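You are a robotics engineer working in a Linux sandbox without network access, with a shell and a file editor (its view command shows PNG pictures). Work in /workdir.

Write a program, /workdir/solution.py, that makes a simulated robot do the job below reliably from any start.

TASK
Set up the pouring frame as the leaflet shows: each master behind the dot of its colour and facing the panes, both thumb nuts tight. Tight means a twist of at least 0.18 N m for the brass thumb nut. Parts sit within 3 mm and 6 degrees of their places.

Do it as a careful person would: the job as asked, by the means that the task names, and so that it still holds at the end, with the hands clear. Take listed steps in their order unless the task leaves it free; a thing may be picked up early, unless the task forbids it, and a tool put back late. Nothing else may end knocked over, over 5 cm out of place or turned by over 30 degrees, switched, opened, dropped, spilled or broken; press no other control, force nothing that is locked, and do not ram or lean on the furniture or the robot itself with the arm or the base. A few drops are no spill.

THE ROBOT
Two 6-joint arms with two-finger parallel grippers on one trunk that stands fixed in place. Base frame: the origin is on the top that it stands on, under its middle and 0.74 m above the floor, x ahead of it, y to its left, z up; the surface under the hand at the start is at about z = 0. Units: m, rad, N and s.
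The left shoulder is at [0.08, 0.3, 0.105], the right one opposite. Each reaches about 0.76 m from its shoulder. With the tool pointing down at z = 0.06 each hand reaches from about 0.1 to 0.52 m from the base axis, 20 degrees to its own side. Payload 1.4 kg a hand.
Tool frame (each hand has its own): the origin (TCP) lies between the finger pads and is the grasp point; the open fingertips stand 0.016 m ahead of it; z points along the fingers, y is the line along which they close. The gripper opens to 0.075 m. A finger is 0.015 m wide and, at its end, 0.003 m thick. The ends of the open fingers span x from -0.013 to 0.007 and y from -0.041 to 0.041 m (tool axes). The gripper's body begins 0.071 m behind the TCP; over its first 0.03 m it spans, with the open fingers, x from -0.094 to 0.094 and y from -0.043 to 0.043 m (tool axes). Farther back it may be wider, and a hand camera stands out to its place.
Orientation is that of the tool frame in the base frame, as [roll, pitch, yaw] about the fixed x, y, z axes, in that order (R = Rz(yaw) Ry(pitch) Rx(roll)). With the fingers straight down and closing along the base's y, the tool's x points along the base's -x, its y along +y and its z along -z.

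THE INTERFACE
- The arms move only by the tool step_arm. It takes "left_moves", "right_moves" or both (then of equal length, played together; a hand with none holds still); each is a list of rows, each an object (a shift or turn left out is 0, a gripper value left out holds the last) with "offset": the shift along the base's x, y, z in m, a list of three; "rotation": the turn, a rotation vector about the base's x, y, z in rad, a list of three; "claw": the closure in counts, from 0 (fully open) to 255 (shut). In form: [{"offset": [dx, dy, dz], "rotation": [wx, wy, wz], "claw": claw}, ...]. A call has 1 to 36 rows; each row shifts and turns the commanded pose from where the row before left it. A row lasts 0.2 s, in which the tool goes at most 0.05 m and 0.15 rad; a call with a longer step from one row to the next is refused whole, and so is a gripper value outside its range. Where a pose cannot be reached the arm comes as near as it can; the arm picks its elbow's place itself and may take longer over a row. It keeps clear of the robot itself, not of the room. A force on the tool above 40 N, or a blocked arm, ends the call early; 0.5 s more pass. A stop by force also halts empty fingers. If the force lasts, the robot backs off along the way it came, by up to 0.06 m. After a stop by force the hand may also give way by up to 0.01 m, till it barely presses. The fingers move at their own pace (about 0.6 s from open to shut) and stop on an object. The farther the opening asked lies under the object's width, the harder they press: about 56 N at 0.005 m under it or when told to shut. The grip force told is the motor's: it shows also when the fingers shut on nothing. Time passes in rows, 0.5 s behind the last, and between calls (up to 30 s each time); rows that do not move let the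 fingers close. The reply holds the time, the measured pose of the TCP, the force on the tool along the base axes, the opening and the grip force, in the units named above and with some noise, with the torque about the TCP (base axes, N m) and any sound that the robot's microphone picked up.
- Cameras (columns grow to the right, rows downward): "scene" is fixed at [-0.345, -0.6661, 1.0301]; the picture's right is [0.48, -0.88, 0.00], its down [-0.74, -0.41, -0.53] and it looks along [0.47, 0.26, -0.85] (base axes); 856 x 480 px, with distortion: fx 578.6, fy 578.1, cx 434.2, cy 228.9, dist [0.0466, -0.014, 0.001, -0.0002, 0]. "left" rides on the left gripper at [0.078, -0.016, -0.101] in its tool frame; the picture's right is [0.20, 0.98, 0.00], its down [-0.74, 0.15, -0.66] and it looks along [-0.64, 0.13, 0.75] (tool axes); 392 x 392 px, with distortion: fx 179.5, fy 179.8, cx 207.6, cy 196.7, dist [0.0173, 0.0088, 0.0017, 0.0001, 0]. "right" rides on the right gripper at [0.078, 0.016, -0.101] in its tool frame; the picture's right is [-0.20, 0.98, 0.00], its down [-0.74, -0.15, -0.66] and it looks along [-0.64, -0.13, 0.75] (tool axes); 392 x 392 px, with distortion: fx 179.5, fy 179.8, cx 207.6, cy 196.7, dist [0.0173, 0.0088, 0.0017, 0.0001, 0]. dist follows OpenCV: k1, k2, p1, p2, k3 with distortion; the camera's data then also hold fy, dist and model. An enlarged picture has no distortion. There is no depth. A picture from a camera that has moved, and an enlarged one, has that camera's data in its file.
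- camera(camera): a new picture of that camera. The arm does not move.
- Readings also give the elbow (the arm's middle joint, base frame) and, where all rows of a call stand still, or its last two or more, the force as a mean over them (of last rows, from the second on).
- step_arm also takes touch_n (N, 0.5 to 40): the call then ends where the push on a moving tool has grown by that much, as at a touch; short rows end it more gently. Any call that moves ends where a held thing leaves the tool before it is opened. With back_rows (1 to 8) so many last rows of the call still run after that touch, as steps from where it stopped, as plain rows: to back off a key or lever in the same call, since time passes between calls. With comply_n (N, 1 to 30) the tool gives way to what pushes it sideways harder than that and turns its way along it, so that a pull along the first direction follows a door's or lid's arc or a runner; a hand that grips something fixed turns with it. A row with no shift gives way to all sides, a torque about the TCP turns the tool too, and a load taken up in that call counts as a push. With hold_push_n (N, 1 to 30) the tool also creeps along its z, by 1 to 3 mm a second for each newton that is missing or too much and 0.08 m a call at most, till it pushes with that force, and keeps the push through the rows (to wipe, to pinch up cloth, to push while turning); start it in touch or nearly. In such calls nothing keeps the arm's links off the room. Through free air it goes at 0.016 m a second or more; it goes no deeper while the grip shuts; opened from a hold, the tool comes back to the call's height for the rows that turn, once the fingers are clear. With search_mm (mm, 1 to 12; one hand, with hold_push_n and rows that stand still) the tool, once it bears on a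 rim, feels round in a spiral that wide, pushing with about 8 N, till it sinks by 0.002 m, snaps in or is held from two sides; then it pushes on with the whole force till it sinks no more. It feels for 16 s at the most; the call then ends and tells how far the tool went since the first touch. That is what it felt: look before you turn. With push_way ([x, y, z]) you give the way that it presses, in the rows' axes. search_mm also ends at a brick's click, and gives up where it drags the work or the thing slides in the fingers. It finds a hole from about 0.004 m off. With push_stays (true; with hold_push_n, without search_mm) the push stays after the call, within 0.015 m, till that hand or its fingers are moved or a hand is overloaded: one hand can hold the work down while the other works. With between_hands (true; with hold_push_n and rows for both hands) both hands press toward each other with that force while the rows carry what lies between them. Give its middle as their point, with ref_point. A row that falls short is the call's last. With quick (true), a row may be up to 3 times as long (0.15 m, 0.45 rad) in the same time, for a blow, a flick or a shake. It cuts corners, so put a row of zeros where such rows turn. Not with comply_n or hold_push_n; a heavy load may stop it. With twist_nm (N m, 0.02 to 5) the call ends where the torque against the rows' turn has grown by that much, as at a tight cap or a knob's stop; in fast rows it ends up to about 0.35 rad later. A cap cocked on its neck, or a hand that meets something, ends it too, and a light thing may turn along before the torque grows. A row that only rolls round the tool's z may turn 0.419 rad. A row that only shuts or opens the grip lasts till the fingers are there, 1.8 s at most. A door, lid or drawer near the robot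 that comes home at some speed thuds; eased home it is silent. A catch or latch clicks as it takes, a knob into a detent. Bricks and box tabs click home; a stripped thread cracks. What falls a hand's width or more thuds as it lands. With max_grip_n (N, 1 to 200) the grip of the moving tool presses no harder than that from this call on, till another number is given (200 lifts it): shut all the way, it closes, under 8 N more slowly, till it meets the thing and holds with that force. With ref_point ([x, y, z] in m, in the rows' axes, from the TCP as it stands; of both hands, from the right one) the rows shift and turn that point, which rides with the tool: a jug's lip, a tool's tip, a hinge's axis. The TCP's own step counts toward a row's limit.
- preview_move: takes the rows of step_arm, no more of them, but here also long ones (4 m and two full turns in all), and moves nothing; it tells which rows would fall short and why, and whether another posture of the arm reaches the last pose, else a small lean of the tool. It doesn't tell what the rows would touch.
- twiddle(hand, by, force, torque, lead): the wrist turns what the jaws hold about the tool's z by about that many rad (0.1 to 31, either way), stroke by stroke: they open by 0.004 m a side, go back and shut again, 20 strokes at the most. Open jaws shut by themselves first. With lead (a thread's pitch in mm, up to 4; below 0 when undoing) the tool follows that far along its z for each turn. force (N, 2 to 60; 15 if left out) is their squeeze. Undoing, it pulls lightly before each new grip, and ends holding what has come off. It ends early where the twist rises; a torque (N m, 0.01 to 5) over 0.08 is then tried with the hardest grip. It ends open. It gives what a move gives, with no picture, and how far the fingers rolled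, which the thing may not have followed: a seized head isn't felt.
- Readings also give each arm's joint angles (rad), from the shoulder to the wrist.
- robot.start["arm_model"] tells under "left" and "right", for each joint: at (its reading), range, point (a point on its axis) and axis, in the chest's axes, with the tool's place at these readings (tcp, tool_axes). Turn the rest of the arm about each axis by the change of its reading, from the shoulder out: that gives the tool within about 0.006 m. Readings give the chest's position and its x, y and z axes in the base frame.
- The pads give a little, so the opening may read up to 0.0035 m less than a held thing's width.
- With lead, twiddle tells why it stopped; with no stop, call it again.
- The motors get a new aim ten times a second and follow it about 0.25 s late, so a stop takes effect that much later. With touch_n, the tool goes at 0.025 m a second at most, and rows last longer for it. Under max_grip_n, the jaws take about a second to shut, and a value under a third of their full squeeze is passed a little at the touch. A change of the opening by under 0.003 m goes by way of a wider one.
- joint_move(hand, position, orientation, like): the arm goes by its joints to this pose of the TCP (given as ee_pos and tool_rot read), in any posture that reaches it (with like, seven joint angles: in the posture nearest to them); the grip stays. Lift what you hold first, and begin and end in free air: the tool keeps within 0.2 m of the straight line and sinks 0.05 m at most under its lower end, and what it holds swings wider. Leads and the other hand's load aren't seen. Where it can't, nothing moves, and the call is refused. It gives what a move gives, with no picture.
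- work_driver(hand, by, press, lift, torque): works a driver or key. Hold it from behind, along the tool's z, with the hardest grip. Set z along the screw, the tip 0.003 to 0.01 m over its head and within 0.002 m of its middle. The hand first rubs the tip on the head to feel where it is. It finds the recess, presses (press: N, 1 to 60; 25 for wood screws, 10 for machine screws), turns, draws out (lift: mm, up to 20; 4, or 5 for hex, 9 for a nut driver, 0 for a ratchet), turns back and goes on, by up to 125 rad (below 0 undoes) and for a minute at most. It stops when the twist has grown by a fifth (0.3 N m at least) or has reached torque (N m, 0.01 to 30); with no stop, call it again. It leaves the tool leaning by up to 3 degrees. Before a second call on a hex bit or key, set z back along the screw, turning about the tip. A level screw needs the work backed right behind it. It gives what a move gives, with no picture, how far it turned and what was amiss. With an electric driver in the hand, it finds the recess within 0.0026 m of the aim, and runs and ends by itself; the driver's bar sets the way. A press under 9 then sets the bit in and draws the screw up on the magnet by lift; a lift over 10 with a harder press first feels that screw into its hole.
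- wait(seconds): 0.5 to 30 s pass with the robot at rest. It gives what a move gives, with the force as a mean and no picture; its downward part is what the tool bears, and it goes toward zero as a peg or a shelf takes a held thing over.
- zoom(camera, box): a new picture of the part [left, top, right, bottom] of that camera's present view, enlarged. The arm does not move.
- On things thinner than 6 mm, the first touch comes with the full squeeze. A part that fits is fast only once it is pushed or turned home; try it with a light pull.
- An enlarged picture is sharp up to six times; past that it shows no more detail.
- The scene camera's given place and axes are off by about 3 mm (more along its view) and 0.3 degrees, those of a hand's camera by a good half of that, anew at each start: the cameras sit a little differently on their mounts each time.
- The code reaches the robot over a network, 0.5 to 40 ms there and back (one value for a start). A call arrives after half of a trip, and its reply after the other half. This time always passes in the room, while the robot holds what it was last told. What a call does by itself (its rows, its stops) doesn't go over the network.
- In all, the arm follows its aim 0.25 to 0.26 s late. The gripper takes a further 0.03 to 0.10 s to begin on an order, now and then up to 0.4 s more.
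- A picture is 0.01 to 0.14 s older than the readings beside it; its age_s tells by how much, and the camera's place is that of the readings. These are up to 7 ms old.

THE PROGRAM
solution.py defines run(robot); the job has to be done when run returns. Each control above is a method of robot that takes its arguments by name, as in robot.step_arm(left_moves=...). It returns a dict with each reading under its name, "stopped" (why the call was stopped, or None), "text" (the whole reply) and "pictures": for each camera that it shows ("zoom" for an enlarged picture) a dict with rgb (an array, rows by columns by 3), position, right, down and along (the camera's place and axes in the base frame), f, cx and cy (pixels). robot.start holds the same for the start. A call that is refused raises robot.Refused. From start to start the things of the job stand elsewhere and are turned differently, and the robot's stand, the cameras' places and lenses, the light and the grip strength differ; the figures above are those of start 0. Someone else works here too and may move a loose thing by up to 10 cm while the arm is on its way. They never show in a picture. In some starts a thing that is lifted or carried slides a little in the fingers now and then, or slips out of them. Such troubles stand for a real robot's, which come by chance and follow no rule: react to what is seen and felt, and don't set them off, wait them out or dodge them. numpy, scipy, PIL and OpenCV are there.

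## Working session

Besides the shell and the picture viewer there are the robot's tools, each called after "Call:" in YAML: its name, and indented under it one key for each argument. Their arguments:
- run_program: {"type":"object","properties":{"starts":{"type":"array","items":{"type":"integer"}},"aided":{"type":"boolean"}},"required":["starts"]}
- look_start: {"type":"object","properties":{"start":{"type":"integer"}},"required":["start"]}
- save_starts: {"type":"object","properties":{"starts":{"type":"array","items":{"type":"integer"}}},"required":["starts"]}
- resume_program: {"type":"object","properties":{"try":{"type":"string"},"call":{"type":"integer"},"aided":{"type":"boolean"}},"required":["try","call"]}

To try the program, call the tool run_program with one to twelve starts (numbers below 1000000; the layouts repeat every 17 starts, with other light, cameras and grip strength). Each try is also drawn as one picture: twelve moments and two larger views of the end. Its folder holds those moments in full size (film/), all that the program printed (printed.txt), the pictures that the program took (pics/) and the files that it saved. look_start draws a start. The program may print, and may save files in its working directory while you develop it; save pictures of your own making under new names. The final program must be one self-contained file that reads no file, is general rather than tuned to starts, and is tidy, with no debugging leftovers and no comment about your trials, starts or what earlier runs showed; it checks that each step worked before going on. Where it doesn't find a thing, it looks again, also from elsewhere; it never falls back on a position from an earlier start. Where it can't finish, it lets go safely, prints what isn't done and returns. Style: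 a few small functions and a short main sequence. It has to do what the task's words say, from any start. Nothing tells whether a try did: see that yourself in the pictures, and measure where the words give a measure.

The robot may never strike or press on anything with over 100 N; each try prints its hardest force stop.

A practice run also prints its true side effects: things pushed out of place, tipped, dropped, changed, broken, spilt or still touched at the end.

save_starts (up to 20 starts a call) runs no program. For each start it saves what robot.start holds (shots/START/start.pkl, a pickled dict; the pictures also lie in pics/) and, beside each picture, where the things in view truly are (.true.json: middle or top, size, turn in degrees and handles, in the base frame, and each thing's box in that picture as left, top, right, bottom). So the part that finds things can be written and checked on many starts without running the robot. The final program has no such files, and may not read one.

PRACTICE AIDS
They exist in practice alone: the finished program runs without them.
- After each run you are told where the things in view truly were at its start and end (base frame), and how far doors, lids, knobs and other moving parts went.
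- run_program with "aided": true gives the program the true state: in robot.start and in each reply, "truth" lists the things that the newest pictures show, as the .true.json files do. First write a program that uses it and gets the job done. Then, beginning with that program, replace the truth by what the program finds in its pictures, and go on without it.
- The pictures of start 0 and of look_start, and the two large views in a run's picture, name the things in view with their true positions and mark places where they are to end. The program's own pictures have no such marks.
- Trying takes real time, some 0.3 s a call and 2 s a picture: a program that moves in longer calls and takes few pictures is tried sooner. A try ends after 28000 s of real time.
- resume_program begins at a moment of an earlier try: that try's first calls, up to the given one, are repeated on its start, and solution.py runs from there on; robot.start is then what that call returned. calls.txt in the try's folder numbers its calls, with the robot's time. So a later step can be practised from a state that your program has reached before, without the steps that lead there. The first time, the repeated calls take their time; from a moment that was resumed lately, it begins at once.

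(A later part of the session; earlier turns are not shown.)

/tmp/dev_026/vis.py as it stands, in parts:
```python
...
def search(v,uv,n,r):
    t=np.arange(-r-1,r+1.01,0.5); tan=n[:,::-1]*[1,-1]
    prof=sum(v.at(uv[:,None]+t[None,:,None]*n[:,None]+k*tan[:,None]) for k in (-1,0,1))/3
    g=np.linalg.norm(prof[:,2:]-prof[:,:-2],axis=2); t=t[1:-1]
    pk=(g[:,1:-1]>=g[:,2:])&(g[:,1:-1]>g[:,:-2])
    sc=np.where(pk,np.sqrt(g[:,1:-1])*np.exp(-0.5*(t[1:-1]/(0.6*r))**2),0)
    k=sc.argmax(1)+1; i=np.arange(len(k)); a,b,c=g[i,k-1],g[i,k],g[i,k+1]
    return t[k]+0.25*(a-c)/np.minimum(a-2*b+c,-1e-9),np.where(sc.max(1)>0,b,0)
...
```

```bash
cd /workdir; cat dev/mkdrop.py; wc -l dev/*.py
```

```text
import pickle,sys
F=dict(drop={'former':[1,2,4],'nut':[1,2]},skip=['gold','silver','copper','teal','divider','pane'])
M=lambda *n: dict(drop={k:[1] for k in n},skip=['divider','pane','plate','nut'])
MS=['gold','silver','copper','teal']
D=dict(drop={'divider':[1,2,3],'plate':[1]},skip=['pane','nut','former']+MS)
D2=dict(drop={'divider':[1,3]},skip=['pane','nut','plate'])
U=dict(drop={'plate':[1]},skip=['former','divider','pane']+MS,undo=1)
LN=dict(drop={},skip=['divider','pane','plate','nut'],lean=1)
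P={4:LN,6:LN,10:LN,13:LN,14:LN,2:LN,0:D,12:D,8:F,11:M('silver','gold','teal'),9:M('silver','copper','teal'),16:M('silver','gold','copper')}
L=[(list(map(float,pickle.load(open(f'shots/{s}/start.pkl','rb'))['pictures']['scene']['position'])),p) for s,p in P.items()]
open('dev/y_drop.py','w').write('\nPLANS=%r\n'%L+'''PLAN, CARRIES, RNG, GONE, SEEN_PARTS = {}, {}, np.random.default_rng(int(time.time() * 1e3) % 10**9), [], []
_put_in, _run2, _tighten, _open, _find = put_in, run, tighten, open_steps, find
def put_in(room, arm, place):
    part = arm.load
    if PLAN and part not in SEEN_PARTS:
        SEEN_PARTS.append(part); CARRIES[part.name] = CARRIES.get(part.name, 0) + 1
        if CARRIES[part.name] in PLAN['drop'].get(part.name, []):
            turned = best_turn(room, arm, part, place.pose, part.kind.turns, inv(part.seat), place.sink + 0.008, arm.width + LET_GO)
            path, pace = room.route(arm, room.clear_above(arm, place.pose @ turned @ inv(part.seat), place.sink + 0.02, arm.width))
            k = max(2, int(len(path) * RNG.uniform(0.1, 0.9)))
            arm.follow(path[:k], pace[:k])
            log('!! DEV DROP', part.name, (part.pose[:3, 3] * 1e3).round(), 't', LAST.get('time_s'))
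            arm.robot.step_arm(**{arm.name + '_moves': [{'claw': int(255 * (1 - (arm.width + .012) / .075))}]})
            arm.set_jaws(0)
    return _put_in(room, arm, place)
def open_steps(room):
    if not PLAN: return _open(room)
    steps = [(n, [p for p in ps if not any(g == n and abs(y - p.seat[1, 3]) < .003 or g == 'former' and n in MASTERS and abs(y - p.seat[1, 3]) < .003 for g, y in GONE)]) for n, ps in _open(room) if n not in PLAN['skip']]
    return [s for s in steps if s[1]] if LAST['time_s'] < 1800 else []
def find(room, wanted):
    global SURVEY
    keep = SURVEY
    if PLAN and wanted[0].near is not None: SURVEY = sorted(keep, key=lambda s: norm(s - wanted[0].near))[:2]
    try: _find(room, wanted)
    finally: SURVEY = keep
_assemble = assemble
def assemble(room):
    global ATTEMPTS
    if not PLAN: return _assemble(room)
    n, last = 0, None
    while open_steps(room):
        name, places = open_steps(room)[0]
        n, last = (n + 1 if last == (name, len(places)) else 0), (name, len(places))
        try:
            if n > 5: raise Trouble('too many moves')
            for attempt in range(5):
                room.attempt = attempt
                try:
                    if attempt: empty_hands(room); look_again(room)
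                    fit_next(room); break
                except Trouble as e:
                    if attempt == 4 or attempt and ('not found' in str(e) or 'no hand' in str(e)): raise
                    for a in room.arms: a.mishaps.append(a.q)
        except Trouble as e:
            name, places = open_steps(room)[0] if open_steps(room) else (name, places)
            log('!! GAVE UP', name, e); GONE.append((name, places[0].seat[1, 3]))
            if name == 'plate': PLAN['skip'].append('nut')
            try: empty_hands(room)
            except Trouble: set_down(room)
            for t in room.named(name):
                if t.holder is None and (not t.known or t.fallen): t.met, t.name = 0.9, 'junk'; break
        for a in room.arms: a.mishaps.clear()
    if 'lean' in PLAN:
        for k in range(60):
            part = room.named(('copper', 'silver', 'copper', 'teal', 'gold')[k % 5])[0]; VAR[0] = k % 4
            if LAST['time_s'] > 1650: break
            if part.holder is not room.frame: continue
            try:
                place = Place(room.frame, shift(*part.anchor[:3, 3].round(3)), part.kind.sink); part.anchor = part.seat
                part, place, arm, grip = next_move(room, [part], [place]); pick(room, arm, part, grip); put_in(room, arm, place); confirm(room, arm, part)
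            except Trouble as e:
                log('!! LEAN TEST', e); empty_hands(room)
VAR, _release = [0], release
def release(arm, place, yaw=0.0):
    if arm.load.name in MASTERS and place.holder:
        log('  VARIANT', VAR[0])
        if VAR[0] & 1: arm.settle(place.pose @ flat(0, 0, yaw) @ inv(arm.load.seat), 0.7 * MM)
        if VAR[0] & 2:
            arm.send([{}] * 2, max_grip_n=15); arm.send([{}] * 2, max_grip_n=3)
            part, arm.load = arm.load, None
            arm.send([{'claw': int(255 * (1 - (arm.width + .006) / .075))}]); arm.send([{}], max_grip_n=200); arm.load = part; arm.width -= .006
    _release(arm, place, yaw)
def tighten(room, nut):
    if PLAN and ('undo' not in PLAN or nut.holder is not room.frame): return
    _tighten(room, nut)
    if PLAN:
        arm, tools = widest_stroke(room, nut)
        for twist in (0.18, 0.24, 0.3, 0.4):
            arm.settle(shift(z=20 * MM) @ nut.pose @ tools[-1]); sight(room, arm, room.frame)
            r = stroke(arm, nut, tools[::-1][:4], 0.006, twist); log('!! UNDO', twist, r and r / DEG)
            if r is None: break
        let_go(arm, arm.width)
def run(robot):
    for key, plan in PLANS:
        if norm(np.array(key) - robot.start['pictures']['scene']['position']) < 2e-4: PLAN.update(plan)
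    log('PLAN', PLAN)
    _run2(robot)
''')
   194 dev/a_geom.py
   133 dev/b_vision.py
     5 dev/build.py
    24 dev/c1.py
    11 dev/c2.py
     8 dev/c3.py
    16 dev/c4.py
   123 dev/c_shapes.py
     7 dev/d1.py
     8 dev/d2.py
    28 dev/d3.py
    15 dev/d4.py
     6 dev/d5.py
    18 dev/d6.py
    17 dev/d7.py
    32 dev/d8.py
    94 dev/d_kin.py
   172 dev/e1.py
   133 dev/e_arm.py
     4 dev/ed.py
    15 dev/err1.py
    31 dev/err2.py
    32 dev/err3.py
    23 dev/ex0.py
     5 dev/ex1.py
    20 dev/ex2.py
    13 dev/ex3.py
    11 dev/f2.py
    16 dev/f3.py
    10 dev/f4.py
   230 dev/f_sight.py
    81 dev/fake.py
    88 dev/fit.py
    60 dev/fuzz.py
    17 dev/g.py
    17 dev/g2.py
    45 dev/g3.py
   173 dev/g_plan.py
    70 dev/geo.py
   222 dev/h_hands.py
   404 dev/i_find.py
   183 dev/k_main.py
    34 dev/kin.py
    10 dev/lags.py
     6 dev/lg.py
    42 dev/lib.py
    11 dev/lint.py
    13 dev/list.py
    98 dev/mkdrop.py
     7 dev/mm.py
    14 dev/mont.py
    22 dev/mv.py
    20 dev/ns.py
    16 dev/p1.py
    17 dev/p2.py
    12 dev/q1.py
     9 dev/s1.py
    23 dev/s2.py
    16 dev/s3.py
     6 dev/s4.py
    49 dev/shp.py
    20 dev/sl.py
    28 dev/sl2.py
    10 dev/sm.py
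     9 dev/st.py
    15 dev/t1.py
    16 dev/t10.py
    19 dev/t11.py
    13 dev/t12.py
    14 dev/t2.py
    18 dev/t3.py
    11 dev/t4.py
    18 dev/t5.py
    20 dev/t6.py
    16 dev/t7.py
    12 dev/t8.py
    31 dev/t9.py
    11 dev/t_kin.py
    39 dev/t_plan.py
    12 dev/tl0.py
    10 dev/tl1.py
     7 dev/tl2.py
    14 dev/top.py
    37 dev/vis.py
     8 dev/w1.py
    12 dev/w2.py
    10 dev/w3.py
    18 dev/w4.py
    51 dev/x1.py
    13 dev/x2.py
    19 dev/x3.py
    15 dev/x4.py
    68 dev/x5.py
    23 dev/x_body.py
    94 dev/y_aid.py
    89 dev/y_drop.py
    27 dev/y_probe.py
    19 dev/z_util.py
  4105 total
```

```bash
cd /workdir; python3 - <<'E'
import re,collections
R=collections.defaultdict(list)
for s in (4,6,10,13,14,2):
    v=None
    for l in open(f'runs/027_start{s}/printed.txt') if False else open(__import__('glob').glob(f'runs/027_start{s}/log*')[0]):
        m=re.search(r'VARIANT (\d)',l)
        if m: v=int(m[1]); continue
        m=re.search(r'confirm (gold|silver|copper|teal).*? tilt (\d+)',l)
        if m and v is not None:
            R[v].append((m[1][0],int(m[2]))); v=None
for v in sorted(R): print(v, len(R[v]), sum(t>=3 for _,t in R[v]), sorted(R[v]))
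E
cat dev/lg.py dev/sm.py; ls runs/027_start4
```

```text
0 64 23 [('c', 0), ('c', 0), ('c', 0), ('c', 0), ('c', 0), ('c', 0), ('c', 0), ('c', 0), ('c', 0), ('c', 0), ('c', 0), ('c', 0), ('c', 0), ('c', 0), ('c', 2), ('c', 2), ('c', 3), ('c', 3), ('c', 3), ('c', 4), ('c', 4), ('c', 4), ('c', 4), ('c', 5), ('c', 5), ('c', 6), ('g', 0), ('g', 0), ('g', 0), ('g', 0), ('g', 0), ('g', 0), ('g', 0), ('g', 0), ('g', 2), ('g', 3), ('g', 3), ('g', 3), ('g', 5), ('g', 5), ('s', 0), ('s', 0), ('s', 0), ('s', 0), ('s', 0), ('s', 0), ('s', 1), ('s', 3), ('s', 4), ('s', 5), ('t', 0), ('t', 0), ('t', 0), ('t', 0), ('t', 0), ('t', 0), ('t', 0), ('t', 0), ('t', 0), ('t', 3), ('t', 3), ('t', 3), ('t', 3), ('t', 6)]
1 34 9 [('c', 0), ('c', 0), ('c', 0), ('c', 0), ('c', 0), ('c', 0), ('c', 0), ('c', 0), ('c', 0), ('c', 0), ('c', 0), ('c', 0), ('g', 0), ('g', 0), ('g', 0), ('g', 0), ('g', 0), ('g', 4), ('g', 6), ('s', 0), ('s', 0), ('s', 0), ('s', 0), ('s', 0), ('s', 4), ('s', 4), ('s', 4), ('s', 4), ('t', 0), ('t', 0), ('t', 0), ('t', 4), ('t', 4), ('t', 4)]
2 31 10 [('c', 0), ('c', 0), ('c', 0), ('c', 0), ('c', 0), ('c', 0), ('c', 0), ('c', 0), ('c', 0), ('c', 0), ('c', 3), ('c', 4), ('c', 6), ('g', 0), ('g', 0), ('g', 0), ('g', 0), ('g', 0), ('g', 2), ('s', 0), ('s', 0), ('s', 1), ('s', 5), ('s', 6), ('s', 6), ('s', 6), ('t', 0), ('t', 0), ('t', 3), ('t', 4), ('t', 6)]
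3 30 12 [('c', 0), ('c', 0), ('c', 0), ('c', 0), ('c', 0), ('c', 0), ('c', 0), ('c', 0), ('c', 2), ('c', 3), ('c', 4), ('c', 6), ('g', 0), ('g', 3), ('g', 5), ('g', 5), ('g', 6), ('s', 0), ('s', 2), ('s', 4), ('s', 5), ('s', 5), ('s', 6), ('t', 0), ('t', 0), ('t', 0), ('t', 0), ('t', 0), ('t', 2), ('t', 4)]
import sys,re
run,pat,before,after=sys.argv[1],sys.argv[2],int(sys.argv[3]),int(sys.argv[4]); nth=int(sys.argv[5]) if len(sys.argv)>5 else 0
L=[re.sub(r'\[ ','[',re.sub(r'\s+',' ',l)).replace(' ]',']').strip() for l in open(f'/workdir/runs/{run}/log.txt') if 'set_jaws' not in l or 'f=0' not in l]
L=[re.sub(r' dz .*','',l) if 'settle True' in l else l for l in L]
k=[i for i,l in enumerate(L) if re.search(pat,l)][nth]
print('\n'.join(l[:150] for l in L[max(0,k-before):k+after+1]))
import sys,re
for run in sys.argv[1:]:
    print('#####',run); last=None; tr=None
    for l in open(f'/workdir/runs/{run}/log.txt'):
        l=re.sub(r'\s+',' ',l).strip()
        if l.startswith('TRUTH'): tr=l; continue
        if re.match(r'!!|examine \w+ met|detour',l) or l.startswith('found') and last:
            if tr and not l.startswith('!! DEV'): print('   ',tr[6:]); tr=None
            if l!=last: print(l[:130].replace('!! ','').replace('TROUBLE ',' x '))
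            last=l
calls.txt
film
film.png
log.txt
m001.jpg
m002.jpg
m003.jpg
m004.jpg
m005.jpg
m006.jpg
m007.jpg
m008.jpg
m009.jpg
m010.jpg
m011.jpg
m012.jpg
m013.jpg
m014.jpg
m015.jpg
m016.jpg
m017.jpg
m018.jpg
m019.jpg
m020.jpg
m021.jpg
m022.jpg
m023.jpg
m024.jpg
m025.jpg
m026.jpg
m027.jpg
m028.jpg
m029.jpg
m030.jpg
m031.jpg
m032.jpg
m033.jpg
m034.jpg
m035.jpg
m036.jpg
m037.jpg
m038.jpg
m039.jpg
m040.jpg
m041.jpg
m042.jpg
m043.jpg
m044.jpg
m045.jpg
m046.jpg
m047.jpg
m048.jpg
m049.jpg
m050.jpg
m051.jpg
m052.jpg
m053.jpg
m054.jpg
m055.jpg
m056.jpg
m057.jpg
m058.jpg
m059.jpg
m060.jpg
m061.jpg
m062.jpg
m063.jpg
m064.jpg
m065.jpg
m066.jpg
m067.jpg
m068.jpg
m069.jpg
m070.jpg
m071.jpg
m072.jpg
m073.jpg
m074.jpg
m075.jpg
m076.jpg
m077.jpg
m078.jpg
m079.jpg
m080.jpg
m081.jpg
m082.jpg
m083.jpg
m084.jpg
m085.jpg
m086.jpg
m087.jpg
m088.jpg
m089.jpg
m090.jpg
m091.jpg
m092.jpg
m093.jpg
m094.jpg
m095.jpg
m096.jpg
m097.jpg
m098.jpg
m099.jpg
m100.jpg
m101.jpg
m102.jpg
m103.jpg
m104.jpg
m105.jpg
m106.jpg
m107.jpg
m108.jpg
m109.jpg
m110.jpg
m111.jpg
m112.jpg
m113.jpg
m114.jpg
m115.jpg
m116.jpg
m117.jpg
m118.jpg
m119.jpg
m120.jpg
m121.jpg
m122.jpg
m123.jpg
m124.jpg
m125.jpg
m126.jpg
m127.jpg
m128.jpg
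m129.jpg
m130.jpg
m131.jpg
m132.jpg
m133.jpg
m134.jpg
m135.jpg
m136.jpg
m137.jpg
m138.jpg
m139.jpg
m140.jpg
m141.jpg
m142.jpg
m143.jpg
m144.jpg
m145.jpg
m146.jpg
m147.jpg
m148.jpg
m149.jpg
m150.jpg
m151.jpg
m152.jpg
m153.jpg
m154.jpg
m155.jpg
m156.jpg
m157.jpg
m158.jpg
m159.jpg
m160.jpg
m161.jpg
m162.jpg
m163.jpg
m164.jpg
m165.jpg
m166.jpg
m167.jpg
m168.jpg
m169.jpg
m170.jpg
m171.jpg
m172.jpg
m173.jpg
m174.jpg
m175.jpg
m176.jpg
m177.jpg
m178.jpg
m179.jpg
m180.jpg
m181.jpg
m182.jpg
m183.jpg
m184.jpg
m185.jpg
m186.jpg
m187.jpg
m188.jpg
m189.jpg
m190.jpg
m191.jpg
m192.jpg
m193.jpg
m194.jpg
m195.jpg
m196.jpg
m197.jpg
m198.jpg
m199.jpg
m200.jpg
m201.jpg
m202.jpg
m203.jpg
m204.jpg
m205.jpg
m206.jpg
m207.jpg
m208.jpg
m209.jpg
m210.jpg
m211.jpg
m212.jpg
m213.jpg
m214.jpg
m215.jpg
m216.jpg
m217.jpg
m218.jpg
m219.jpg
m220.jpg
m221.jpg
m222.jpg
m223.jpg
m224.jpg
m225.jpg
m226.jpg
m227.jpg
m228.jpg
m229.jpg
m230.jpg
m231.jpg
m232.jpg
m233.jpg
m234.jpg
m235.jpg
m236.jpg
m237.jpg
m238.jpg
m239.jpg
m240.jpg
m241.jpg
m242.jpg
m243.jpg
m244.jpg
m245.jpg
m246.jpg
m247.jpg
m248.jpg
m249.jpg
m250.jpg
m251.jpg
m252.jpg
m253.jpg
m254.jpg
m255.jpg
m256.jpg
m257.jpg
m258.jpg
m259.jpg
m260.jpg
m261.jpg
m262.jpg
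m263.jpg
m264.jpg
m265.jpg
m266.jpg
m267.jpg
m268.jpg
m269.jpg
m270.jpg
m271.jpg
m272.jpg
m273.jpg
m274.jpg
m275.jpg
m276.jpg
m277.jpg
m278.jpg
m279.jpg
m280.jpg
m281.jpg
m282.jpg
m283.jpg
m284.jpg
m285.jpg
m286.jpg
m287.jpg
m288.jpg
m289.jpg
m290.jpg
m291.jpg
m292.jpg
m293.jpg
m294.jpg
m295.jpg
m296.jpg
m297.jpg
m298.jpg
m299.jpg
m300.jpg
m301.jpg
m302.jpg
m303.jpg
m304.jpg
m305.jpg
m306.jpg
m307.jpg
m308.jpg
m309.jpg
m310.jpg
m311.jpg
m312.jpg
m313.jpg
m314.jpg
m315.jpg
m316.jpg
m317.jpg
m318.jpg
m319.jpg
m320.jpg
m321.jpg
m322.jpg
m323.jpg
m324.jpg
m325.jpg
m326.jpg
m327.jpg
m328.jpg
m329.jpg
m330.jpg
m331.jpg
m332.jpg
m333.jpg
m334.jpg
m335.jpg
m336.jpg
m337.jpg
m338.jpg
m339.jpg
m340.jpg
m341.jpg
m342.jpg
m343.jpg
m344.jpg
m345.jpg
m346.jpg
m347.jpg
m348.jpg
m349.jpg
m350.jpg
m351.jpg
m352.jpg
m353.jpg
m354.jpg
m355.jpg
m356.jpg
m357.jpg
m358.jpg
m359.jpg
m360.jpg
m361.jpg
m362.jpg
m363.jpg
m364.jpg
m365.jpg
m366.jpg
m367.jpg
m368.jpg
matches.pkl
pics
printed.txt
solution.py
state_end.pkl
state_survey.pkl
```

```bash
cd /workdir; cat dev/h_hands.py dev/k_main.py
```

```text
# ---------------------------------------------------------------- picking and placing

RAISED = np.array([0, -0.1, 1.45, 1.2, 0, 0])
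JAW_ROOM, LET_GO = 14 * MM, 8 * MM
HOPS = [(0, 0), (0, 0), (0, 2), (0, -2), (1.3, 0), (-1.3, 0), (0, 4), (0, -4), (0, 6), (0, -6)]


def wake(arm):
    """Lifts the hand away from the table and parks it; on the way, measures how its camera sits."""
    arm.glide(shift(z=0.03) @ arm.pose)
    views = []
    for goal in (RAISED, PARKED[arm.name]):
        arm.follow(np.linspace(arm.q, goal, 30)[1:])
        views.append(arm.view(act(arm.pose, OPEN_FINGERS.points), 8 * MM))
    find_mount(arm, views)


def move(room, arm, goal):
    """Goes through free air to the joint angles."""
    for _ in range(3):
        if arm.follow(*room.route(arm, goal)):
            return
        if arm.reply["stopped"] and not arm.fell_short:
            break
        if norm(offset(arm.read, forward(goal)[0])[3:]) < 0.02:
            return
    raise Trouble("the %s arm was stopped on its way" % arm.name)


def park(room, arms):
    for arm in arms:
        if np.abs(arm.q - PARKED[arm.name]).max() > 0.15:
            move(room, arm, PARKED[arm.name])


def travel(room, arm, goal):
    park(room, [room.other_arm(arm)])
    move(room, arm, goal)


def turn_costs(room, arm, part, T, turns, tools, rise, width, margin):
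    """What each turn of each tool pose on a part at T costs; one that is askew costs more."""
    return room.costs(arm, T @ turns[:, None] @ tools, rise, width, part, margin) + 100 * (1 - turns[:, 2, 2:3])


def grip_costs(room, part, T, turns, ways, rise, spare, costs):
    """Adds to the costs, for each arm and each grip of a part at T, what its best turn costs."""
    tools, widths, own = (np.array(column) for column in zip(*ways))
    costs = costs + np.tile(own / 2, (len(room.arms), 1))
    for (k, arm), width in itertools.product(enumerate(room.arms), set(widths)):
        alike = (widths == width) & np.isfinite(costs[k])
        if alike.any():
            costs[k, alike] += turn_costs(room, arm, part, T, turns, tools[alike], rise, width + spare, room.margin).min(0)
    return costs


def take_costs(room, part, T, turns, ways, costs=0.0):
    return grip_costs(room, part, T, turns, ways, 0.025, JAW_ROOM, costs)


def give_costs(room, part, place, ways, costs=0.0):
    return grip_costs(room, part, place.pose, part.turns_for(place), ways, place.sink + 0.008, LET_GO, costs)


def best_turn(room, arm, part, T, turns, tool, rise, width):
    costs = turn_costs(room, arm, part, T, turns, tool, rise, width, BRUSHING)
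    if np.isinf(costs.min()):
        raise Trouble("there is no room for the hand at the %s" % part.name)
    return turns[costs.argmin()]


def pick(room, arm, part, grip):
    held, width, _ = grip
    opening = width + JAW_ROOM
    tool = best_turn(room, arm, part, part.pose, part.approaches, held, 0.025, opening) @ held
    over = act(part.pose, part.shape.points)[:, 2].max() - act(part.pose @ tool, (0, 0, 16 * MM))[2] + 8 * MM
    arm.set_jaws(opening)
    travel(room, arm, room.clear_above(arm, part.pose @ tool, over + 0.025, opening))
    for again in (False, True):
        locate(room, arm, part, again)
        arm.settle(shift(z=over) @ part.pose @ tool)
    part.haunts, part.rescued = [Place(part.holder, part.anchor, 11 * MM if part.holder else 0.0)], part.fallen
    arrived = arm.settle(shift(z=5 * MM * part.fallen) @ part.pose @ tool)
    if part.fallen:
        arm.glide(shift(z=-2.5 * MM) @ part.pose @ tool, pace=0.002, trust=0.0)
    slide = in_plane(arm.pose @ PINCH, arm.pose @ inv(tool), part.pose)
    if not (arrived and arm.shut_on(width)):
        let_go(arm, opening)
        part.lose()
        raise Trouble("the fingers missed the %s" % part.name)
    arm.load, part.slack = part, part.kind.slack + spread(2, 0.5) * part.fallen
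    part.put(slide @ inv(held), arm)
    arm.glide(shift(z=16 * MM) @ arm.pose, pace=0.006)
    arm.follow(room.clear_above(arm, arm.pose, 0.01, arm.width), pace=0.02)
    locate_load(room, arm)
    sag = act(arm.pose @ slide @ inv(held) - part.pose, part.shape.middle)[2]
    if part.shape is PLATE and sag > 4.5 * MM and not part.rescued and lower(arm, part.haunts[0].pose):
        release(arm, part.haunts[0])
        raise Trouble("the plate had slid to the fingertips")


def lower(arm, goal, enough=5 * MM, beyond=7 * MM):
    """Pushes the load gently down, aiming so far beyond its goal, and wriggles and rocks it where it catches;
    False if it does not get near enough."""
    held = inv(arm.load.seat)
    wriggle, left = 0, (arm.pose - goal @ held)[2, 3]
    while wriggle < 4:
        before, lead = left, shift(z=max(left - (9 + wriggle) * MM, -beyond)) @ goal
        circle = [nudge(lead, wriggle * np.array([np.cos(a) * DEG * 0.8, 0, 0, np.cos(a) * 1.5 * MM, np.sin(a) * 1.5 * MM, 0]))
                  for a in np.arange(9 if wriggle else 0) * np.pi / 4]
        arm.follow(arm.truth.joints(np.array(circle + [lead]) @ held), pace=0.003, trust=0.0)
        left = (arm.pose - goal @ held)[2, 3]
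        if norm((arm.load.pose - goal)[:2, 3]) > 4.2 * MM:
            break
        if left < enough and before - left < 2 * MM:
            return True
        wriggle = 0 if before - left > 5 * MM or left < 1.5 * MM else wriggle + 1
    return False


def check_former(room, arm, place):
    """Checks that the former under a master's place still stands in its hole."""
    for former in room.named("former"):
        if former.holder is room.frame is place.holder and norm((former.anchor - place.seat)[:2, 3]) < 6 * MM:
            if not is_seen(room, arm, former, 0.0):
                former.lose()
                raise Trouble("a former may be out of its hole")


def put_in(room, arm, place):
    """Takes the load to the place and seats it; where it catches on the rim, looks closer and tries a little to the side."""
    part = arm.load
    turned = best_turn(room, arm, part, place.pose, part.turns_for(place), inv(part.seat), place.sink + 0.008, arm.width + LET_GO)
    travel(room, arm, room.clear_above(arm, place.pose @ turned @ inv(part.seat), place.sink + 0.02, arm.width))
    part.haunts = [part.haunts[0], place]
    depth = (min(0.5 * place.sink, 6 * MM) + 8 * MM * tilt_of(turned), 4 * MM) if place.holder else ()
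    across = (turned @ inv(part.seat))[:3, 1] * (MM, MM, 0)
    for hop, (x, y) in enumerate(HOPS):
        aim = shift(*(x * across + y * np.cross(UP, across))) @ turned
        if hop and part.name in MASTERS:
            check_former(room, arm, place)
        if place.holder and not part.kind.round and (hop or part.rescued or part.shape is PANE):
            watch_load(room, arm, place.holder)
        for height in (9 * MM, 3 * MM + 0.03 * place.sink):
            if place.holder:
                sight(room, arm, place.holder)
            locate_load(room, arm)
            arm.settle(shift(z=place.sink + height) @ place.pose @ aim @ inv(part.seat), 0.7 * MM)
        if lower(arm, place.pose @ aim, *depth):
            return release(arm, place, yaw_of(turned))
        arm.glide(shift(z=1.15 * place.sink + 14 * MM) @ place.pose @ aim @ inv(part.seat), pace=0.006, trust=0.0)
    raise Trouble("the %s does not go in" % part.name)


def release(arm, place, yaw=0.0):
    part, released = arm.load, arm.load.pose
    part.put(place.seat @ flat(0, 0, yaw), place.holder)
    part.haunts, part.met = [place], SURE
    part.seen_at(released if place.holder else part.pose)
    let_go(arm, arm.width + 2 * MM + LET_GO)


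def let_go(arm, opening):
    arm.load = None
    arm.set_jaws(opening)
    arm.glide(shift(z=30 * MM) @ arm.pose, pace=0.008, trust=0.0)


# ---------------------------------------------------------------- turning the nuts

TWIST, PROOF_TWIST = 0.22, 0.28


def widest_stroke(room, nut):
    """The arm and the tool poses on the nut that make the best clockwise stroke."""
    strokes, turns = [], nut.kind.turns[::-1]
    for arm, (tool, width, cost) in itertools.product(room.arms, nut.kind.grips):
        costs = room.costs(arm, nut.pose @ turns @ tool, 0.02, width + JAW_ROOM, nut, room.margin)
        for first, count in itertools.product(range(len(turns)), range(4, 14)):
            steps = np.arange(first, first + count) % len(turns)
            strokes.append((count / (1 + 0.3 * costs[steps].max() + 3 * cost), arm, turns[steps] @ tool))
    merit, arm, tools = max(strokes, key=lambda stroke: stroke[0])
    if merit == 0:
        raise Trouble("there is no room to turn the nut")
    return arm, tools


def stroke(arm, nut, tools, pace, twist):
    """Grips, turns under a light push, opens and swings back; gives how far it turned if the twist ended it, else None."""
    arm.settle(nut.pose @ tools[0], 1.5 * MM)
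    if not arm.shut_on(nut.kind.grips[0][1]):
        let_go(arm, nut.kind.grips[0][1] + JAW_ROOM)
        raise Trouble("the fingers missed the nut")
    arm.follow(arm.truth.joints(shift(z=-4 * MM) @ nut.pose @ tools[1:]), pace, trust=0.0, twist_nm=twist)
    resisted = "torque" in (arm.reply["stopped"] or "")
    angles = norm(offset(nut.pose @ tools, arm.pose)[:, :3], axis=1)
    arm.set_jaws(nut.kind.grips[0][1] + JAW_ROOM)
    arm.follow(arm.truth.joints(nut.pose @ tools[angles.argmin()::-1]), trust=0.0)
    return angles[0] if resisted else None


def tighten(room, nut):
    """Turns the nut down till a slow stroke meets the proof twist almost at once, and the nut is seen on the plate."""
    nut.put(shift(0, nut.anchor[1, 3], (PLATE_TOP + 1.5) * MM), room.frame)
    arm, tools = widest_stroke(room, nut)
    arm.set_jaws(nut.kind.grips[0][1] + JAW_ROOM)
    travel(room, arm, room.clear_above(arm, nut.pose @ tools[0], 0.035, arm.width))
    sight(room, arm, room.frame)
    arm.settle(shift(z=20 * MM) @ nut.pose @ tools[0])
    ended = None
    for _ in range(400 // len(tools)):
        proving = ended is not None
        sight(room, arm, room.frame)
        ended = stroke(arm, nut, tools, *((0.012, PROOF_TWIST) if proving else (0.04, TWIST)))
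        if proving and ended is not None and ended < 30 * DEG:
            nut.tight = height_error(room, arm, nut) < 1.3 * MM
            break
    let_go(arm, arm.width)
    if not nut.tight:
        raise Trouble("the nut does not come tight on the plate")


# ---------------------------------------------------------------- the job

ATTEMPTS, SEARCHES, MOVES = 8, 2, 40


def leaflet(room):
    """The parts in the leaflet's order, each with its seats on the frame."""
    yield "former", [shift(0, y * MM, 9 * MM) for y in CELLS]
    for colour, y in zip(room.dots, CELLS):
        yield colour, [shift(0, y * MM, 22 * MM)]
    yield "divider", [flat(0, y * MM, np.pi / 2, 6 * MM) for y in WALLS]
    yield "pane", [shift(x * MM, 0, DECK * MM) for x in GROOVES]
    yield "plate", [shift(z=PILLAR_TOP * MM)]
    yield "nut", [shift(0, y * MM, THREAD_TOP * MM) for y in STUDS]


def open_steps(room):
    """The parts that the frame still lacks, each with its free places."""
    steps = [(name, [Place(room.frame, seat, KINDS[name].sink) for seat in seats]) for name, seats in leaflet(room)]
    return [(name, list(filter(room.is_free, places))) for name, places in steps if any(map(room.is_free, places))]


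def free_homes(room, part):
    """The empty places on the part's board; a master's hole takes it turned any way."""
    homes = [t.home for t in room.things if isinstance(t, Part) and t.home and part.home and t.home.holder is part.home.holder]
    return [Place(home.holder, home.seat @ flat(0, 0, yaw * DEG), home.sink) for home in homes if room.is_free(home)
            for yaw in (range(0, 180, 20) if part.name in MASTERS else [0])]


def bare_spots(room, part):
    """Spots in the middle of the table that are seen to have room for the part."""
    arm = room.nearest_arm(part.pose[:3, 3])
    look_at(room, arm, MIDDLE)
    view, reach = arm.view(), int((norm(part.shape.points - part.shape.middle, axis=1).max() + 0.02) / CELL)
    table = from_above(view, arm.eye, table_tints(view, arm.eye), [TABLE_TINT], 0)
    bare = cv2.erode(cv2.medianBlur(table.astype(np.float32), 3), np.ones((2 * reach + 1,) * 2)) > 0.4
    return sorted(GROUND[::8, ::8][bare[::8, ::8]], key=lambda spot: norm(spot - MIDDLE))[:120 + 60 * room.attempt]


def stop_overs(room, part):
    """Places to set a part down between two grips, in groups: on its board, and on the table in each way it can lie."""
    yield free_homes(room, part)
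    tilts = [tilt for tilt in part.kind.rests if -100 < tilt - tilt_of(part.pose) / DEG < 45 and tilt < 180]
    spots = bare_spots(room, part) if tilts else []
    for tilt in tilts:
        yield [Place(None, flat(*spot[:2], yaw_of(room.frame.pose) + 2.4 * k * part.fallen) @ part.shape.resting(0, 0, 0, tilt), 0.0)
               for k, spot in zip(range(60 if part.fallen else len(spots)), itertools.cycle(spots))]


def detour(room, part, takes, places):
    """The best stop-over, with the costs of the grips to it; where none leads on to a place, the most upright one.

    A stop-over on its side may lead on by way of an upright one."""
    kind, leading, others, upright = part.kind, [], [], []
    for stops in filter(None, stop_overs(room, part)):
        tilt = tilt_of(stops[0].pose)
        ways, goals = (kind.rescues, places + upright[:36]) if tilt > DEG else (kind.grips, places)
        onward = np.min([give_costs(room, part, goal, ways) + 10 * (goal not in places) for goal in goals], 0)
        for k, stop in enumerate(itertools.takewhile(lambda _: len(leading) < 10, stops)):
            further = take_costs(room, part, stop.pose, kind.turns, ways, onward).min()
            costs = give_costs(room, part, stop, part.grips, takes) if np.isfinite(further) or k < 16 else np.inf
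            upright += [stop] * bool(np.isfinite(further) and tilt < DEG and not kind.round and (stop.holder or k % 6 == 0))
            if np.isfinite(costs).any():
                others.append((costs + 100 * tilt, stop))
                leading += [(costs + further, stop)] * int(np.isfinite(further))
        if leading:
            break
    if not (leading or others and part.fallen):
        raise Trouble("no hand can bring the %s to its place" % part.name)
    return min(leading or others, key=lambda option: option[0].min())


def next_move(room, parts, places):
    """Matches parts to places, a fallen part first, and gives the best move: (part, place, arm, grip)."""
    parts = [part for part in parts if part.fallen][:1] or parts
    ways = parts[0].grips
    takes = np.array([take_costs(room, part, part.ground @ part.anchor, part.approaches, ways) for part in parts])
    usable = np.where(np.isfinite(takes).any(0), 0, np.inf)
    gives = np.array([give_costs(room, parts[0], place, ways, usable) for place in places])
    least = np.minimum((takes[:, None] + gives[None]).min((2, 3)), 99)
    i, j = min(zip(*linear_sum_assignment(least)), key=lambda pair: least[pair])
    costs, place = takes[i] + gives[j], places[j]
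    if np.isinf(costs.min()):
        i = takes.min((1, 2)).argmin()
        costs, place = detour(room, parts[i], takes[i], places)
    a, g = np.unravel_index(costs.argmin(), costs.shape)
    return parts[i], place, room.arms[a], ways[g]


def confirm(room, arm, part):
    """Checks that a part stands where it was put."""
    if not (is_seen(room, arm, part, 5 * MM) or is_seen_from_above(room, arm, part)):
        part.lose()
        raise Trouble("the %s is not where it was put" % part.name)


def fit_next(room):
    """Moves the next part to a free place, or to a stop-over; one that does not stand true in the frame is set anew."""
    for name, places in open_steps(room)[:1]:
        parts = [part for part in room.named(name) if part.known and part.holder is not room.frame]
        if not parts:
            raise Missing("a %s is not found" % name)
        for _ in range(3):
            part, place, arm, grip = next_move(room, parts, places)
            pick(room, arm, part, grip)
            put_in(room, arm, place)
            confirm(room, arm, part)
            if part.holder is not room.frame or name in ("plate", "nut") or part.stands_true():
                break
            part.anchor, parts, places = part.seat, [part], [place]


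def empty_hands(room):
    """Lifts the hands clear, and takes what they still hold back to where it came from."""
    for arm in room.arms:
        arm.follow(room.clear_above(arm, arm.pose, 0.0, arm.width), pace=0.008, trust=0.0)
        if arm.load:
            put_in(room, arm, arm.load.haunts[0])


def persist(room, step, *args):
    """Does a step; after a trouble, empties the hands, looks again for what is in doubt, and tries in another posture."""
    searches = 0
    for room.attempt in range(ATTEMPTS):
        try:
            if room.attempt:
                empty_hands(room)
            if room.attempt and room.dots:
                look_again(room)
            step(room, *args)
            break
        except Trouble as trouble:
            searches += isinstance(trouble, Missing)
            if room.attempt == ATTEMPTS - 1 or searches == SEARCHES:
                raise
            print("Trying again, as %s." % trouble)
            for arm in room.arms:
                arm.mishaps.append(arm.q)
    for arm in room.arms:
        arm.mishaps.clear()


def assemble(room):
    for moves in itertools.takewhile(lambda _: open_steps(room), itertools.count()):
        if moves == MOVES:
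            raise Trouble("the parts do not come to stand in their places")
        persist(room, fit_next)


def set_down(room):
    """Lowers what a hand still holds until it rests, lets it go, and parks the arms."""
    for arm in room.arms:
        if arm.load:
            lower(arm, shift(z=-act(arm.load.pose, arm.load.shape.points)[:, 2].min()) @ arm.load.pose)
            let_go(arm, arm.width + JAW_ROOM)
    park(room, room.arms)


def stand_clear(room):
    for step in (empty_hands, set_down):
        try:
            step(room)
        except Trouble as trouble:
            print("The hands could not be cleared as planned, as %s." % trouble)


def run(robot):
    room = Room(robot)
    try:
        for arm in room.arms:
            wake(arm)
        persist(room, get_bearings)
        persist(room, survey)
        assemble(room)
        for nut in room.named("nut"):
            persist(room, tighten, nut)
        print("The pouring frame is set up.")
    except Trouble as trouble:
        lacking = ["%d x %s" % (len(places), name) for name, places in open_steps(room)] + ["master colours"] * (not room.dots)
        print("Stopped, as %s. Not done: %s." % (trouble, ", ".join(lacking + ["tightening the nuts"])))
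    stand_clear(room)
```

```bash
cd /workdir; cat dev/y_aid.py | sed -n 1,94p | cut -c1-260; grep -h "confirm \(gold\|silver\|copper\|teal\)" runs/027_start{4,6,10,13,14,2}/log.txt | grep "tilt [4-9] span" | sed 's/  */ /g' | cut -c1-200
```

```text
import json
NAMES={'sprue former':'former','band master':'gold','signet master':'silver','stone master':'copper','heart master':'teal','aluminium divider':'divider','clear pane':'pane','top plate':'plate','thumb nut':'nut'}
NAME = lambda shape: [k for k, v in list(globals().items()) + list(MASTERS.items()) if isinstance(v, Shape) and v.lines is shape.lines][0]
DUMP = open('matches.pkl', 'wb')
_match, NPIC, LAST, ROOM = match, [0], {}, []
def match(camera, shape, guesses, doubt, reach=0.0, screens=(), views=None):
    views = views or [camera.view(act(guesses[0], shape.points), reach + 4 * MM)]
    T, info, met = _match(camera, shape, guesses, doubt, reach, screens, views)
    name = NAME(shape)
    NPIC[0] += 1
    log('   #%d' % NPIC[0], camera.name, name, 'met %.2f' % met, dm(offset(guesses[0], T)).round(1) if len(guesses) < 9 else 'tilt %.0f' % (tilt_of(T) / DEG), 'at', (act(T, shape.middle) * 1e3).round())
    if met < .45 and len(guesses) > 9: return T, info, met
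    if views[0]: pickle.dump((name, cv2.imencode('.png', views[0].rgb)[1], views[0].f, views[0].centre, camera.eye, np.array(guesses), doubt, reach, [b.points for b in shape.solids], [(NAME(a), b) for a, b, _ in views[0].screens], T, met, NPIC[0]), DUMP); DUMP
    if views[0]: cv2.imwrite('m%03d.jpg' % NPIC[0], overlay(views[0], shape, inv(camera.eye) @ T))
    return T, info, met
def traced(f, show=lambda *a: '', before=None):
    def g(*a, **k):
        if before: log(before(*a))
        try: r = f(*a, **k)
        except Trouble as e:
            if not hasattr(e, 'logged'): e.logged = 1; log('!! TROUBLE', e, 'in', f.__name__, 't', LAST.get('time_s'))
            raise
        s = show(r, *a)
        if s: log(' ', f.__name__, s)
        return r
    return g
_glide, MISSES = Arm.glide, []
def glide(self, T, *a, **k):
    r = _glide(self, T, *a, **k); MISSES.append('%+.1f' % ((self.pose - T)[2, 3] * 1e3)); return r
Arm.glide, _settle = glide, Arm.settle
def settle(self, *a): MISSES.clear(); return _settle(self, *a)
Arm.settle = traced(settle, lambda r, a, T, *_: '%s t=%.0f miss %s dz %s' % (r, a.reply['time_s'], dm(np.r_[offset(T, a.pose)[:3], (a.pose - T)[:3, 3]]).round(1), ' '.join(MISSES)))
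Arm.set_jaws = traced(Arm.set_jaws, lambda r, a, w: '%.1f -> %.1f f=%.0f' % (w * 1e3, a.width * 1e3, a.reply[a.name + '_gripper_force']))
_follow = Arm.follow
def follow(self, path, pace=0.04, trust=1.0, **o):
    r = _follow(self, path, pace, trust, **o)
    if trust == 0 and self.load: log('    push', 'lag', (self.read - self.aim)[:3, 3] * 1e3, 'on frame', dm(offset(ROOM[0].frame.pose, self.load.pose))[3:])
    if 'twist_nm' in o: log('    twist', o, r, self.reply[self.name + '_torque'])
    return r
Arm.follow = follow
def truth_line(room, part):
    tr = LAST.get('truth') or []
    for t in tr:
        if 'pouring frame' == t['name']: LAST['frame'] = truth_pose(t)
    tr = [t for t in tr if any(k in t['name'] and n == part.name for k, n in NAMES.items())]
    if not tr or 'frame' not in LAST: return ''
    top = act(part.pose, part.shape.points)[:, 2]
    mine = act(inv(room.frame.pose) @ part.pose, (part.shape.points.min(0) + part.shape.points.max(0)) / 2)
    t = min(tr, key=lambda t: norm(act(inv(LAST['frame']), t['centre']) - mine))
    return '%s true-believed %s tilt %d span %.0f/%.1f at %s' % (part.name, (act(inv(LAST['frame']), t['centre']) - mine) * 1e3, t['tilt'], np.ptp(t['foot_top_z']) * 1e3, np.ptp(top) * 1e3, (mine * 1e3).round())
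locate_load = traced(locate_load, lambda r, room, arm: truth_line(room, arm.load))
watch_load = traced(watch_load, lambda r, room, arm, thing: 't %s' % LAST.get('time_s'), lambda *a: '  watch t %s' % LAST.get('time_s'))
confirm = traced(confirm, lambda r, room, arm, part: (truth_line(room, part) or part.name + ' ok') + ' mytilt %.1f' % (tilt_of(part.seat) / DEG))
pick = traced(pick, before=lambda room, arm, part, grip: '== %s %s %s lean %.0f w %.0f at %s t %s' % (part.name, part.pose[:3, 3], arm.name, np.degrees(np.arccos(-grip[0][2, 2])), grip[1] * 1e3, (act(grip[0], PINCH[:3, 3]) * 1e3).round(), LAST.get('time_s')))
put_in = traced(put_in, before=lambda room, arm, place: '  put_in %s %s' % (place.holder and place.holder.name, place.seat[:3, 3] * 1e3))
stroke = traced(stroke, lambda r, arm, nut, tools, *a: '%s n=%d lean %.0f ended %s t %s' % (arm.name, len(tools), np.degrees(np.arccos(-tools[0][2, 2])), r and round(np.degrees(r)), LAST.get('time_s')))
height_error = traced(height_error, lambda r, room, arm, part: '%.1f %s' % (r * 1e3, truth_line(room, part)))
examine = traced(examine, lambda r, room, part: '%s met %.0f ' % (part.name, part.met) + (truth_line(room, part) + ' mytilt %.0f' % (tilt_of(part.pose) / DEG) if part.known else ''), lambda *a: '  examine t %s' % LAST.get('time_s'))
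check_frame = traced(check_frame, lambda r, room: str([t.name for t in room.things if not t.known]), lambda *a: '  check_frame')
detour = traced(detour, lambda r, *a: 'cost %.0f tilt %.0f at %s' % (r[0].min(), tilt_of(r[1].pose) / DEG, (r[1].pose[:3, 3] * 1e3).round()))
fit_next, tighten, empty_hands, move = traced(fit_next), traced(tighten, before=lambda *a: '== tighten'), traced(empty_hands), traced(move)
def save(room, tag):
    st = dict(things=[(t.name, t.met, None if t.holder is None else (t.holder.name), t.seat, t.anchor) for t in room.things], back=room.back, dots=room.dots,
              arms=[(a.truth.sightings, a.truth.x, a.mount, a.aim) for a in room.arms])
    pickle.dump(st, open(f'state_{tag}.pkl', 'wb'))
def found(room):
    for t in room.things:
        if not t.holder and (t.near is not None or not LAST.get('surveyed')): log('  found', t.name, '%.2f' % t.met, None if t.seat is None else ((act(t.pose, t.shape.middle) * 1e3).round(), round(tilt_of(t.pose) / DEG)))
    LAST['surveyed'] = 1
    return 't %s' % LAST.get('time_s')
survey = traced(survey, lambda r, room: (save(room, 'survey'), log('DOTS', room.dots), found(room))[2])
look_again = traced(look_again, lambda r, room: found(room))
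class Watch:
    def __init__(s, r): s.r, s.start, s.Refused = r, r.start, r.Refused
    def __getattr__(s, n):
        def f(**k):
            r = getattr(s.r, n)(**k)
            LAST.update({k: r[k] for k in ('time_s', 'truth') if r.get(k)})
            for t in r.get('truth') or []:
                if t['tilt'] > 12 and not any(a.load for a in ROOM[0].arms) and str(t['centre']) not in LAST:
                    LAST[str(t['centre'])] = 1; log('  TRUTH', t['name'], t['centre'], t['tilt'], t['yaw'])
                if 'master' in t['name'] and 'board' not in t['name'] and t['centre'][2] > .04 and not any(a.load and a.load.name in MASTERS for a in ROOM[0].arms) and abs(LAST.get('tilt' + t['name'], -9) - t['tilt']) > 1:
                    LAST['tilt' + t['name']] = t['tilt']; log('  LEANS', t['name'], t['tilt'], 't', LAST.get('time_s'))
            if r.get('stopped'): log('  STOP', r['stopped'])
            odd = {k: v for k, v in r.items() if n == 'step_arm' and not k.startswith(('left_', 'right_', 'chest')) and 'joints allow' not in k and k not in ('text', 'pictures', 'truth', 'time_s', 'stopped')}
            if odd: log('  NOTE', str(odd)[:200])
            return r
        return f
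_run, _Room = run, Room.__init__
def _init(self, robot): _Room(self, robot); ROOM.append(self)
Room.__init__ = _init
def run(robot):
    _run(Watch(robot)); save(ROOM[0], 'end'); log('END', LAST.get('time_s'))
 confirm copper true-believed [0.52 0.41 0.55] tilt 4 span 49/47.2 at [ -1. -26. 45.] mytilt 4.4
 confirm copper true-believed [0.25 0.44 0.43] tilt 4 span 49/47.3 at [ -1. -26. 46.] mytilt 4.2
 confirm gold true-believed [ 0.12 -0.1 -0.33] tilt 4 span 42/40.3 at [ 1. 24. 42.] mytilt 1.9
 confirm silver true-believed [0.71 1.14 0.41] tilt 4 span 43/41.3 at [-0. 75. 43.] mytilt 1.1
 confirm copper true-believed [1.21 0.36 0.92] tilt 4 span 49/47.3 at [ -3. -25. 45.] mytilt 5.2
 confirm silver true-believed [-0.78 -0.55 0.47] tilt 5 span 43/41.6 at [-0. 74. 43.] mytilt 3.2
 confirm silver true-believed [0.11 0.27 0.32] tilt 5 span 43/41.7 at [-0. 73. 43.] mytilt 5.4
 confirm teal true-believed [ 0.66 -1.23 0.45] tilt 4 span 41/39.1 at [ 0. -76. 42.] mytilt 2.6
 confirm gold true-believed [-0.2 -0.05 -0.43] tilt 5 span 42/40.4 at [ 1. 24. 42.] mytilt 3.4
 confirm silver true-believed [0.05 1.24 0.32] tilt 4 span 43/41.7 at [-0. 73. 43.] mytilt 5.5
 confirm silver true-believed [-0.57 1.31 0.33] tilt 6 span 44/41.7 at [-0. 73. 43.] mytilt 5.9
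 confirm teal true-believed [-0.2 -0.16 0.52] tilt 6 span 41/39.1 at [ 0. -76. 41.] mytilt 2.4
 confirm teal true-believed [ 0.12 -0.45 0.58] tilt 4 span 41/39.1 at [ -1. -76. 41.] mytilt 3.6
 confirm copper true-believed [-0.52 0.08 0.54] tilt 6 span 49/47.3 at [ -1. -26. 45.] mytilt 5.4
 confirm teal true-believed [-0.69 -0.29 0.46] tilt 6 span 41/39.2 at [ 2. -76. 42.] mytilt 5.0
 confirm silver true-believed [0.07 0.23 0.47] tilt 4 span 43/41.4 at [-0. 76. 43.] mytilt 1.9
 confirm gold true-believed [-0.29 0.5 -0.33] tilt 5 span 42/40.3 at [-0. 26. 42.] mytilt 2.4
 confirm copper true-believed [ 0.19 -0.13 0.67] tilt 6 span 49/47.3 at [ -2. -26. 45.] mytilt 5.4
 confirm silver true-believed [0.93 0.97 0.41] tilt 6 span 44/41.7 at [ 0. 73. 43.] mytilt 4.6
 confirm gold true-believed [ 0.73 0.67 -0.14] tilt 6 span 40/40.4 at [-2. 24. 42.] mytilt 6.2
 confirm silver true-believed [1.57 0.5 0.54] tilt 6 span 44/41.6 at [ 0. 77. 42.] mytilt 4.4
 confirm teal true-believed [0.19 0.44 0.58] tilt 4 span 41/39.1 at [ 0. -74. 41.] mytilt 2.6
 confirm gold true-believed [ 0.97 -0.09 0.42] tilt 6 span 40/40.4 at [-2. 25. 42.] mytilt 5.9
 confirm copper true-believed [0.5 0.24 0.73] tilt 6 span 49/47.3 at [ -2. -26. 45.] mytilt 6.0
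 confirm silver true-believed [-0.87 0.37 0.45] tilt 6 span 44/41.6 at [-1. 77. 43.] mytilt 4.0
 confirm copper true-believed [-0.22 -0.09 0.65] tilt 5 span 48/47.2 at [ 1. -25. 45.] mytilt 3.3
 confirm silver true-believed [0.04 0.45 0.44] tilt 4 span 43/41.4 at [ 0. 76. 43.] mytilt 1.7
 confirm copper true-believed [-0.76 -0.31 0.58] tilt 4 span 48/47.2 at [ -1. -25. 45.] mytilt 4.0
 confirm silver true-believed [0.36 0.76 0.41] tilt 4 span 43/41.3 at [-0. 75. 43.] mytilt 0.8
 confirm gold true-believed [ 0.02 0.23 -0.44] tilt 5 span 42/40.3 at [ 0. 24. 42.] mytilt 3.1
 confirm copper true-believed [-0.27 0.35 0.65] tilt 4 span 48/47.2 at [ -2. -25. 45.] mytilt 4.2
 confirm gold true-believed [-0.63 -0.32 -0.16] tilt 5 span 42/40.4 at [-0. 24. 42.] mytilt 5.0
 confirm copper true-believed [0.26 0.24 0.33] tilt 4 span 49/47.2 at [ -0. -24. 46.] mytilt 3.1
 confirm copper true-believed [ 0.24 -0.69 0.65] tilt 5 span 49/47.3 at [ 1. -26. 45.] mytilt 4.4
 confirm silver true-believed [ 0.93 -1.71 0.5 ] tilt 4 span 43/41.5 at [-1. 76. 42.] mytilt 2.8
 confirm teal true-believed [ 0.28 -0.14 0.62] tilt 4 span 41/39.1 at [ -1. -75. 41.] mytilt 4.8
 confirm silver true-believed [0.67 1.23 0.38] tilt 5 span 43/41.8 at [-2. 74. 43.] mytilt 5.2
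 confirm teal true-believed [ 0.24 -0.6 0.74] tilt 4 span 39/39.2 at [ -1. -74. 41.] mytilt 5.3
 confirm silver true-believed [0.46 0.92 0.51] tilt 5 span 43/41.5 at [-0. 76. 42.] mytilt 2.9
```

```bash
cd /workdir; grep -n "stands_true" -B3 -A12 dev/f_sight.py dev/c_shapes.py | head -60; grep -h LEANS runs/027_start{4,6,10,13,14,2}/log.txt | head -20 | cut -c1-200
```

```text
dev/f_sight.py-68-        askew = self.rescued if isinstance(self.holder, Arm) else self.fallen
dev/f_sight.py-69-        return self.kind.drops if askew and place.holder else self.kind.turns
dev/f_sight.py-70-
dev/f_sight.py:71:    def stands_true(self):
dev/f_sight.py-72-        """Whether it was seen upright and right down in its place, and facing the right way."""
dev/f_sight.py-73-        miss = offset(self.anchor, self.seat)
dev/f_sight.py-74-        return norm(miss[:2]) < 3.5 * DEG and (self.kind.round or abs(miss[2]) < 4 * DEG) and miss[5] < 1.7 * MM
dev/f_sight.py-75-
dev/f_sight.py-76-    def lodge(self, seat, board):
dev/f_sight.py-77-        self.home = Place(board, seat, 11 * MM)
dev/f_sight.py-78-        self.put(seat, board)
dev/f_sight.py-79-
dev/f_sight.py-80-
dev/f_sight.py-81-class Place(Thing):
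dev/f_sight.py-82-    """A seat for a part; sink is how far the part goes in there."""
dev/f_sight.py-83-
  LEANS silver signet master 1 t 515.7
  LEANS gold band master 0 t 857.2
  LEANS copper stone master 4 t 895.7
  LEANS copper stone master 0 t 926.1
  LEANS teal heart master 3 t 982.9
  LEANS gold band master 2 t 1177.2
  LEANS gold band master 0 t 1247.3
  LEANS copper stone master 3 t 1348.0
  LEANS teal heart master 1 t 1412.8
  LEANS gold band master 4 t 1452.7
  LEANS copper stone master 5 t 1474.3
  LEANS copper stone master 0 t 1492.9
  LEANS silver signet master 4 t 1530.8
  LEANS copper stone master 2 t 1550.8
  LEANS gold band master 6 t 1585.2
  LEANS copper stone master 0 t 1586.9
  LEANS gold band master 0 t 1656.0
  LEANS silver signet master 0 t 459.2
  LEANS gold band master 0 t 499.5
  LEANS copper stone master 4 t 535.6
```

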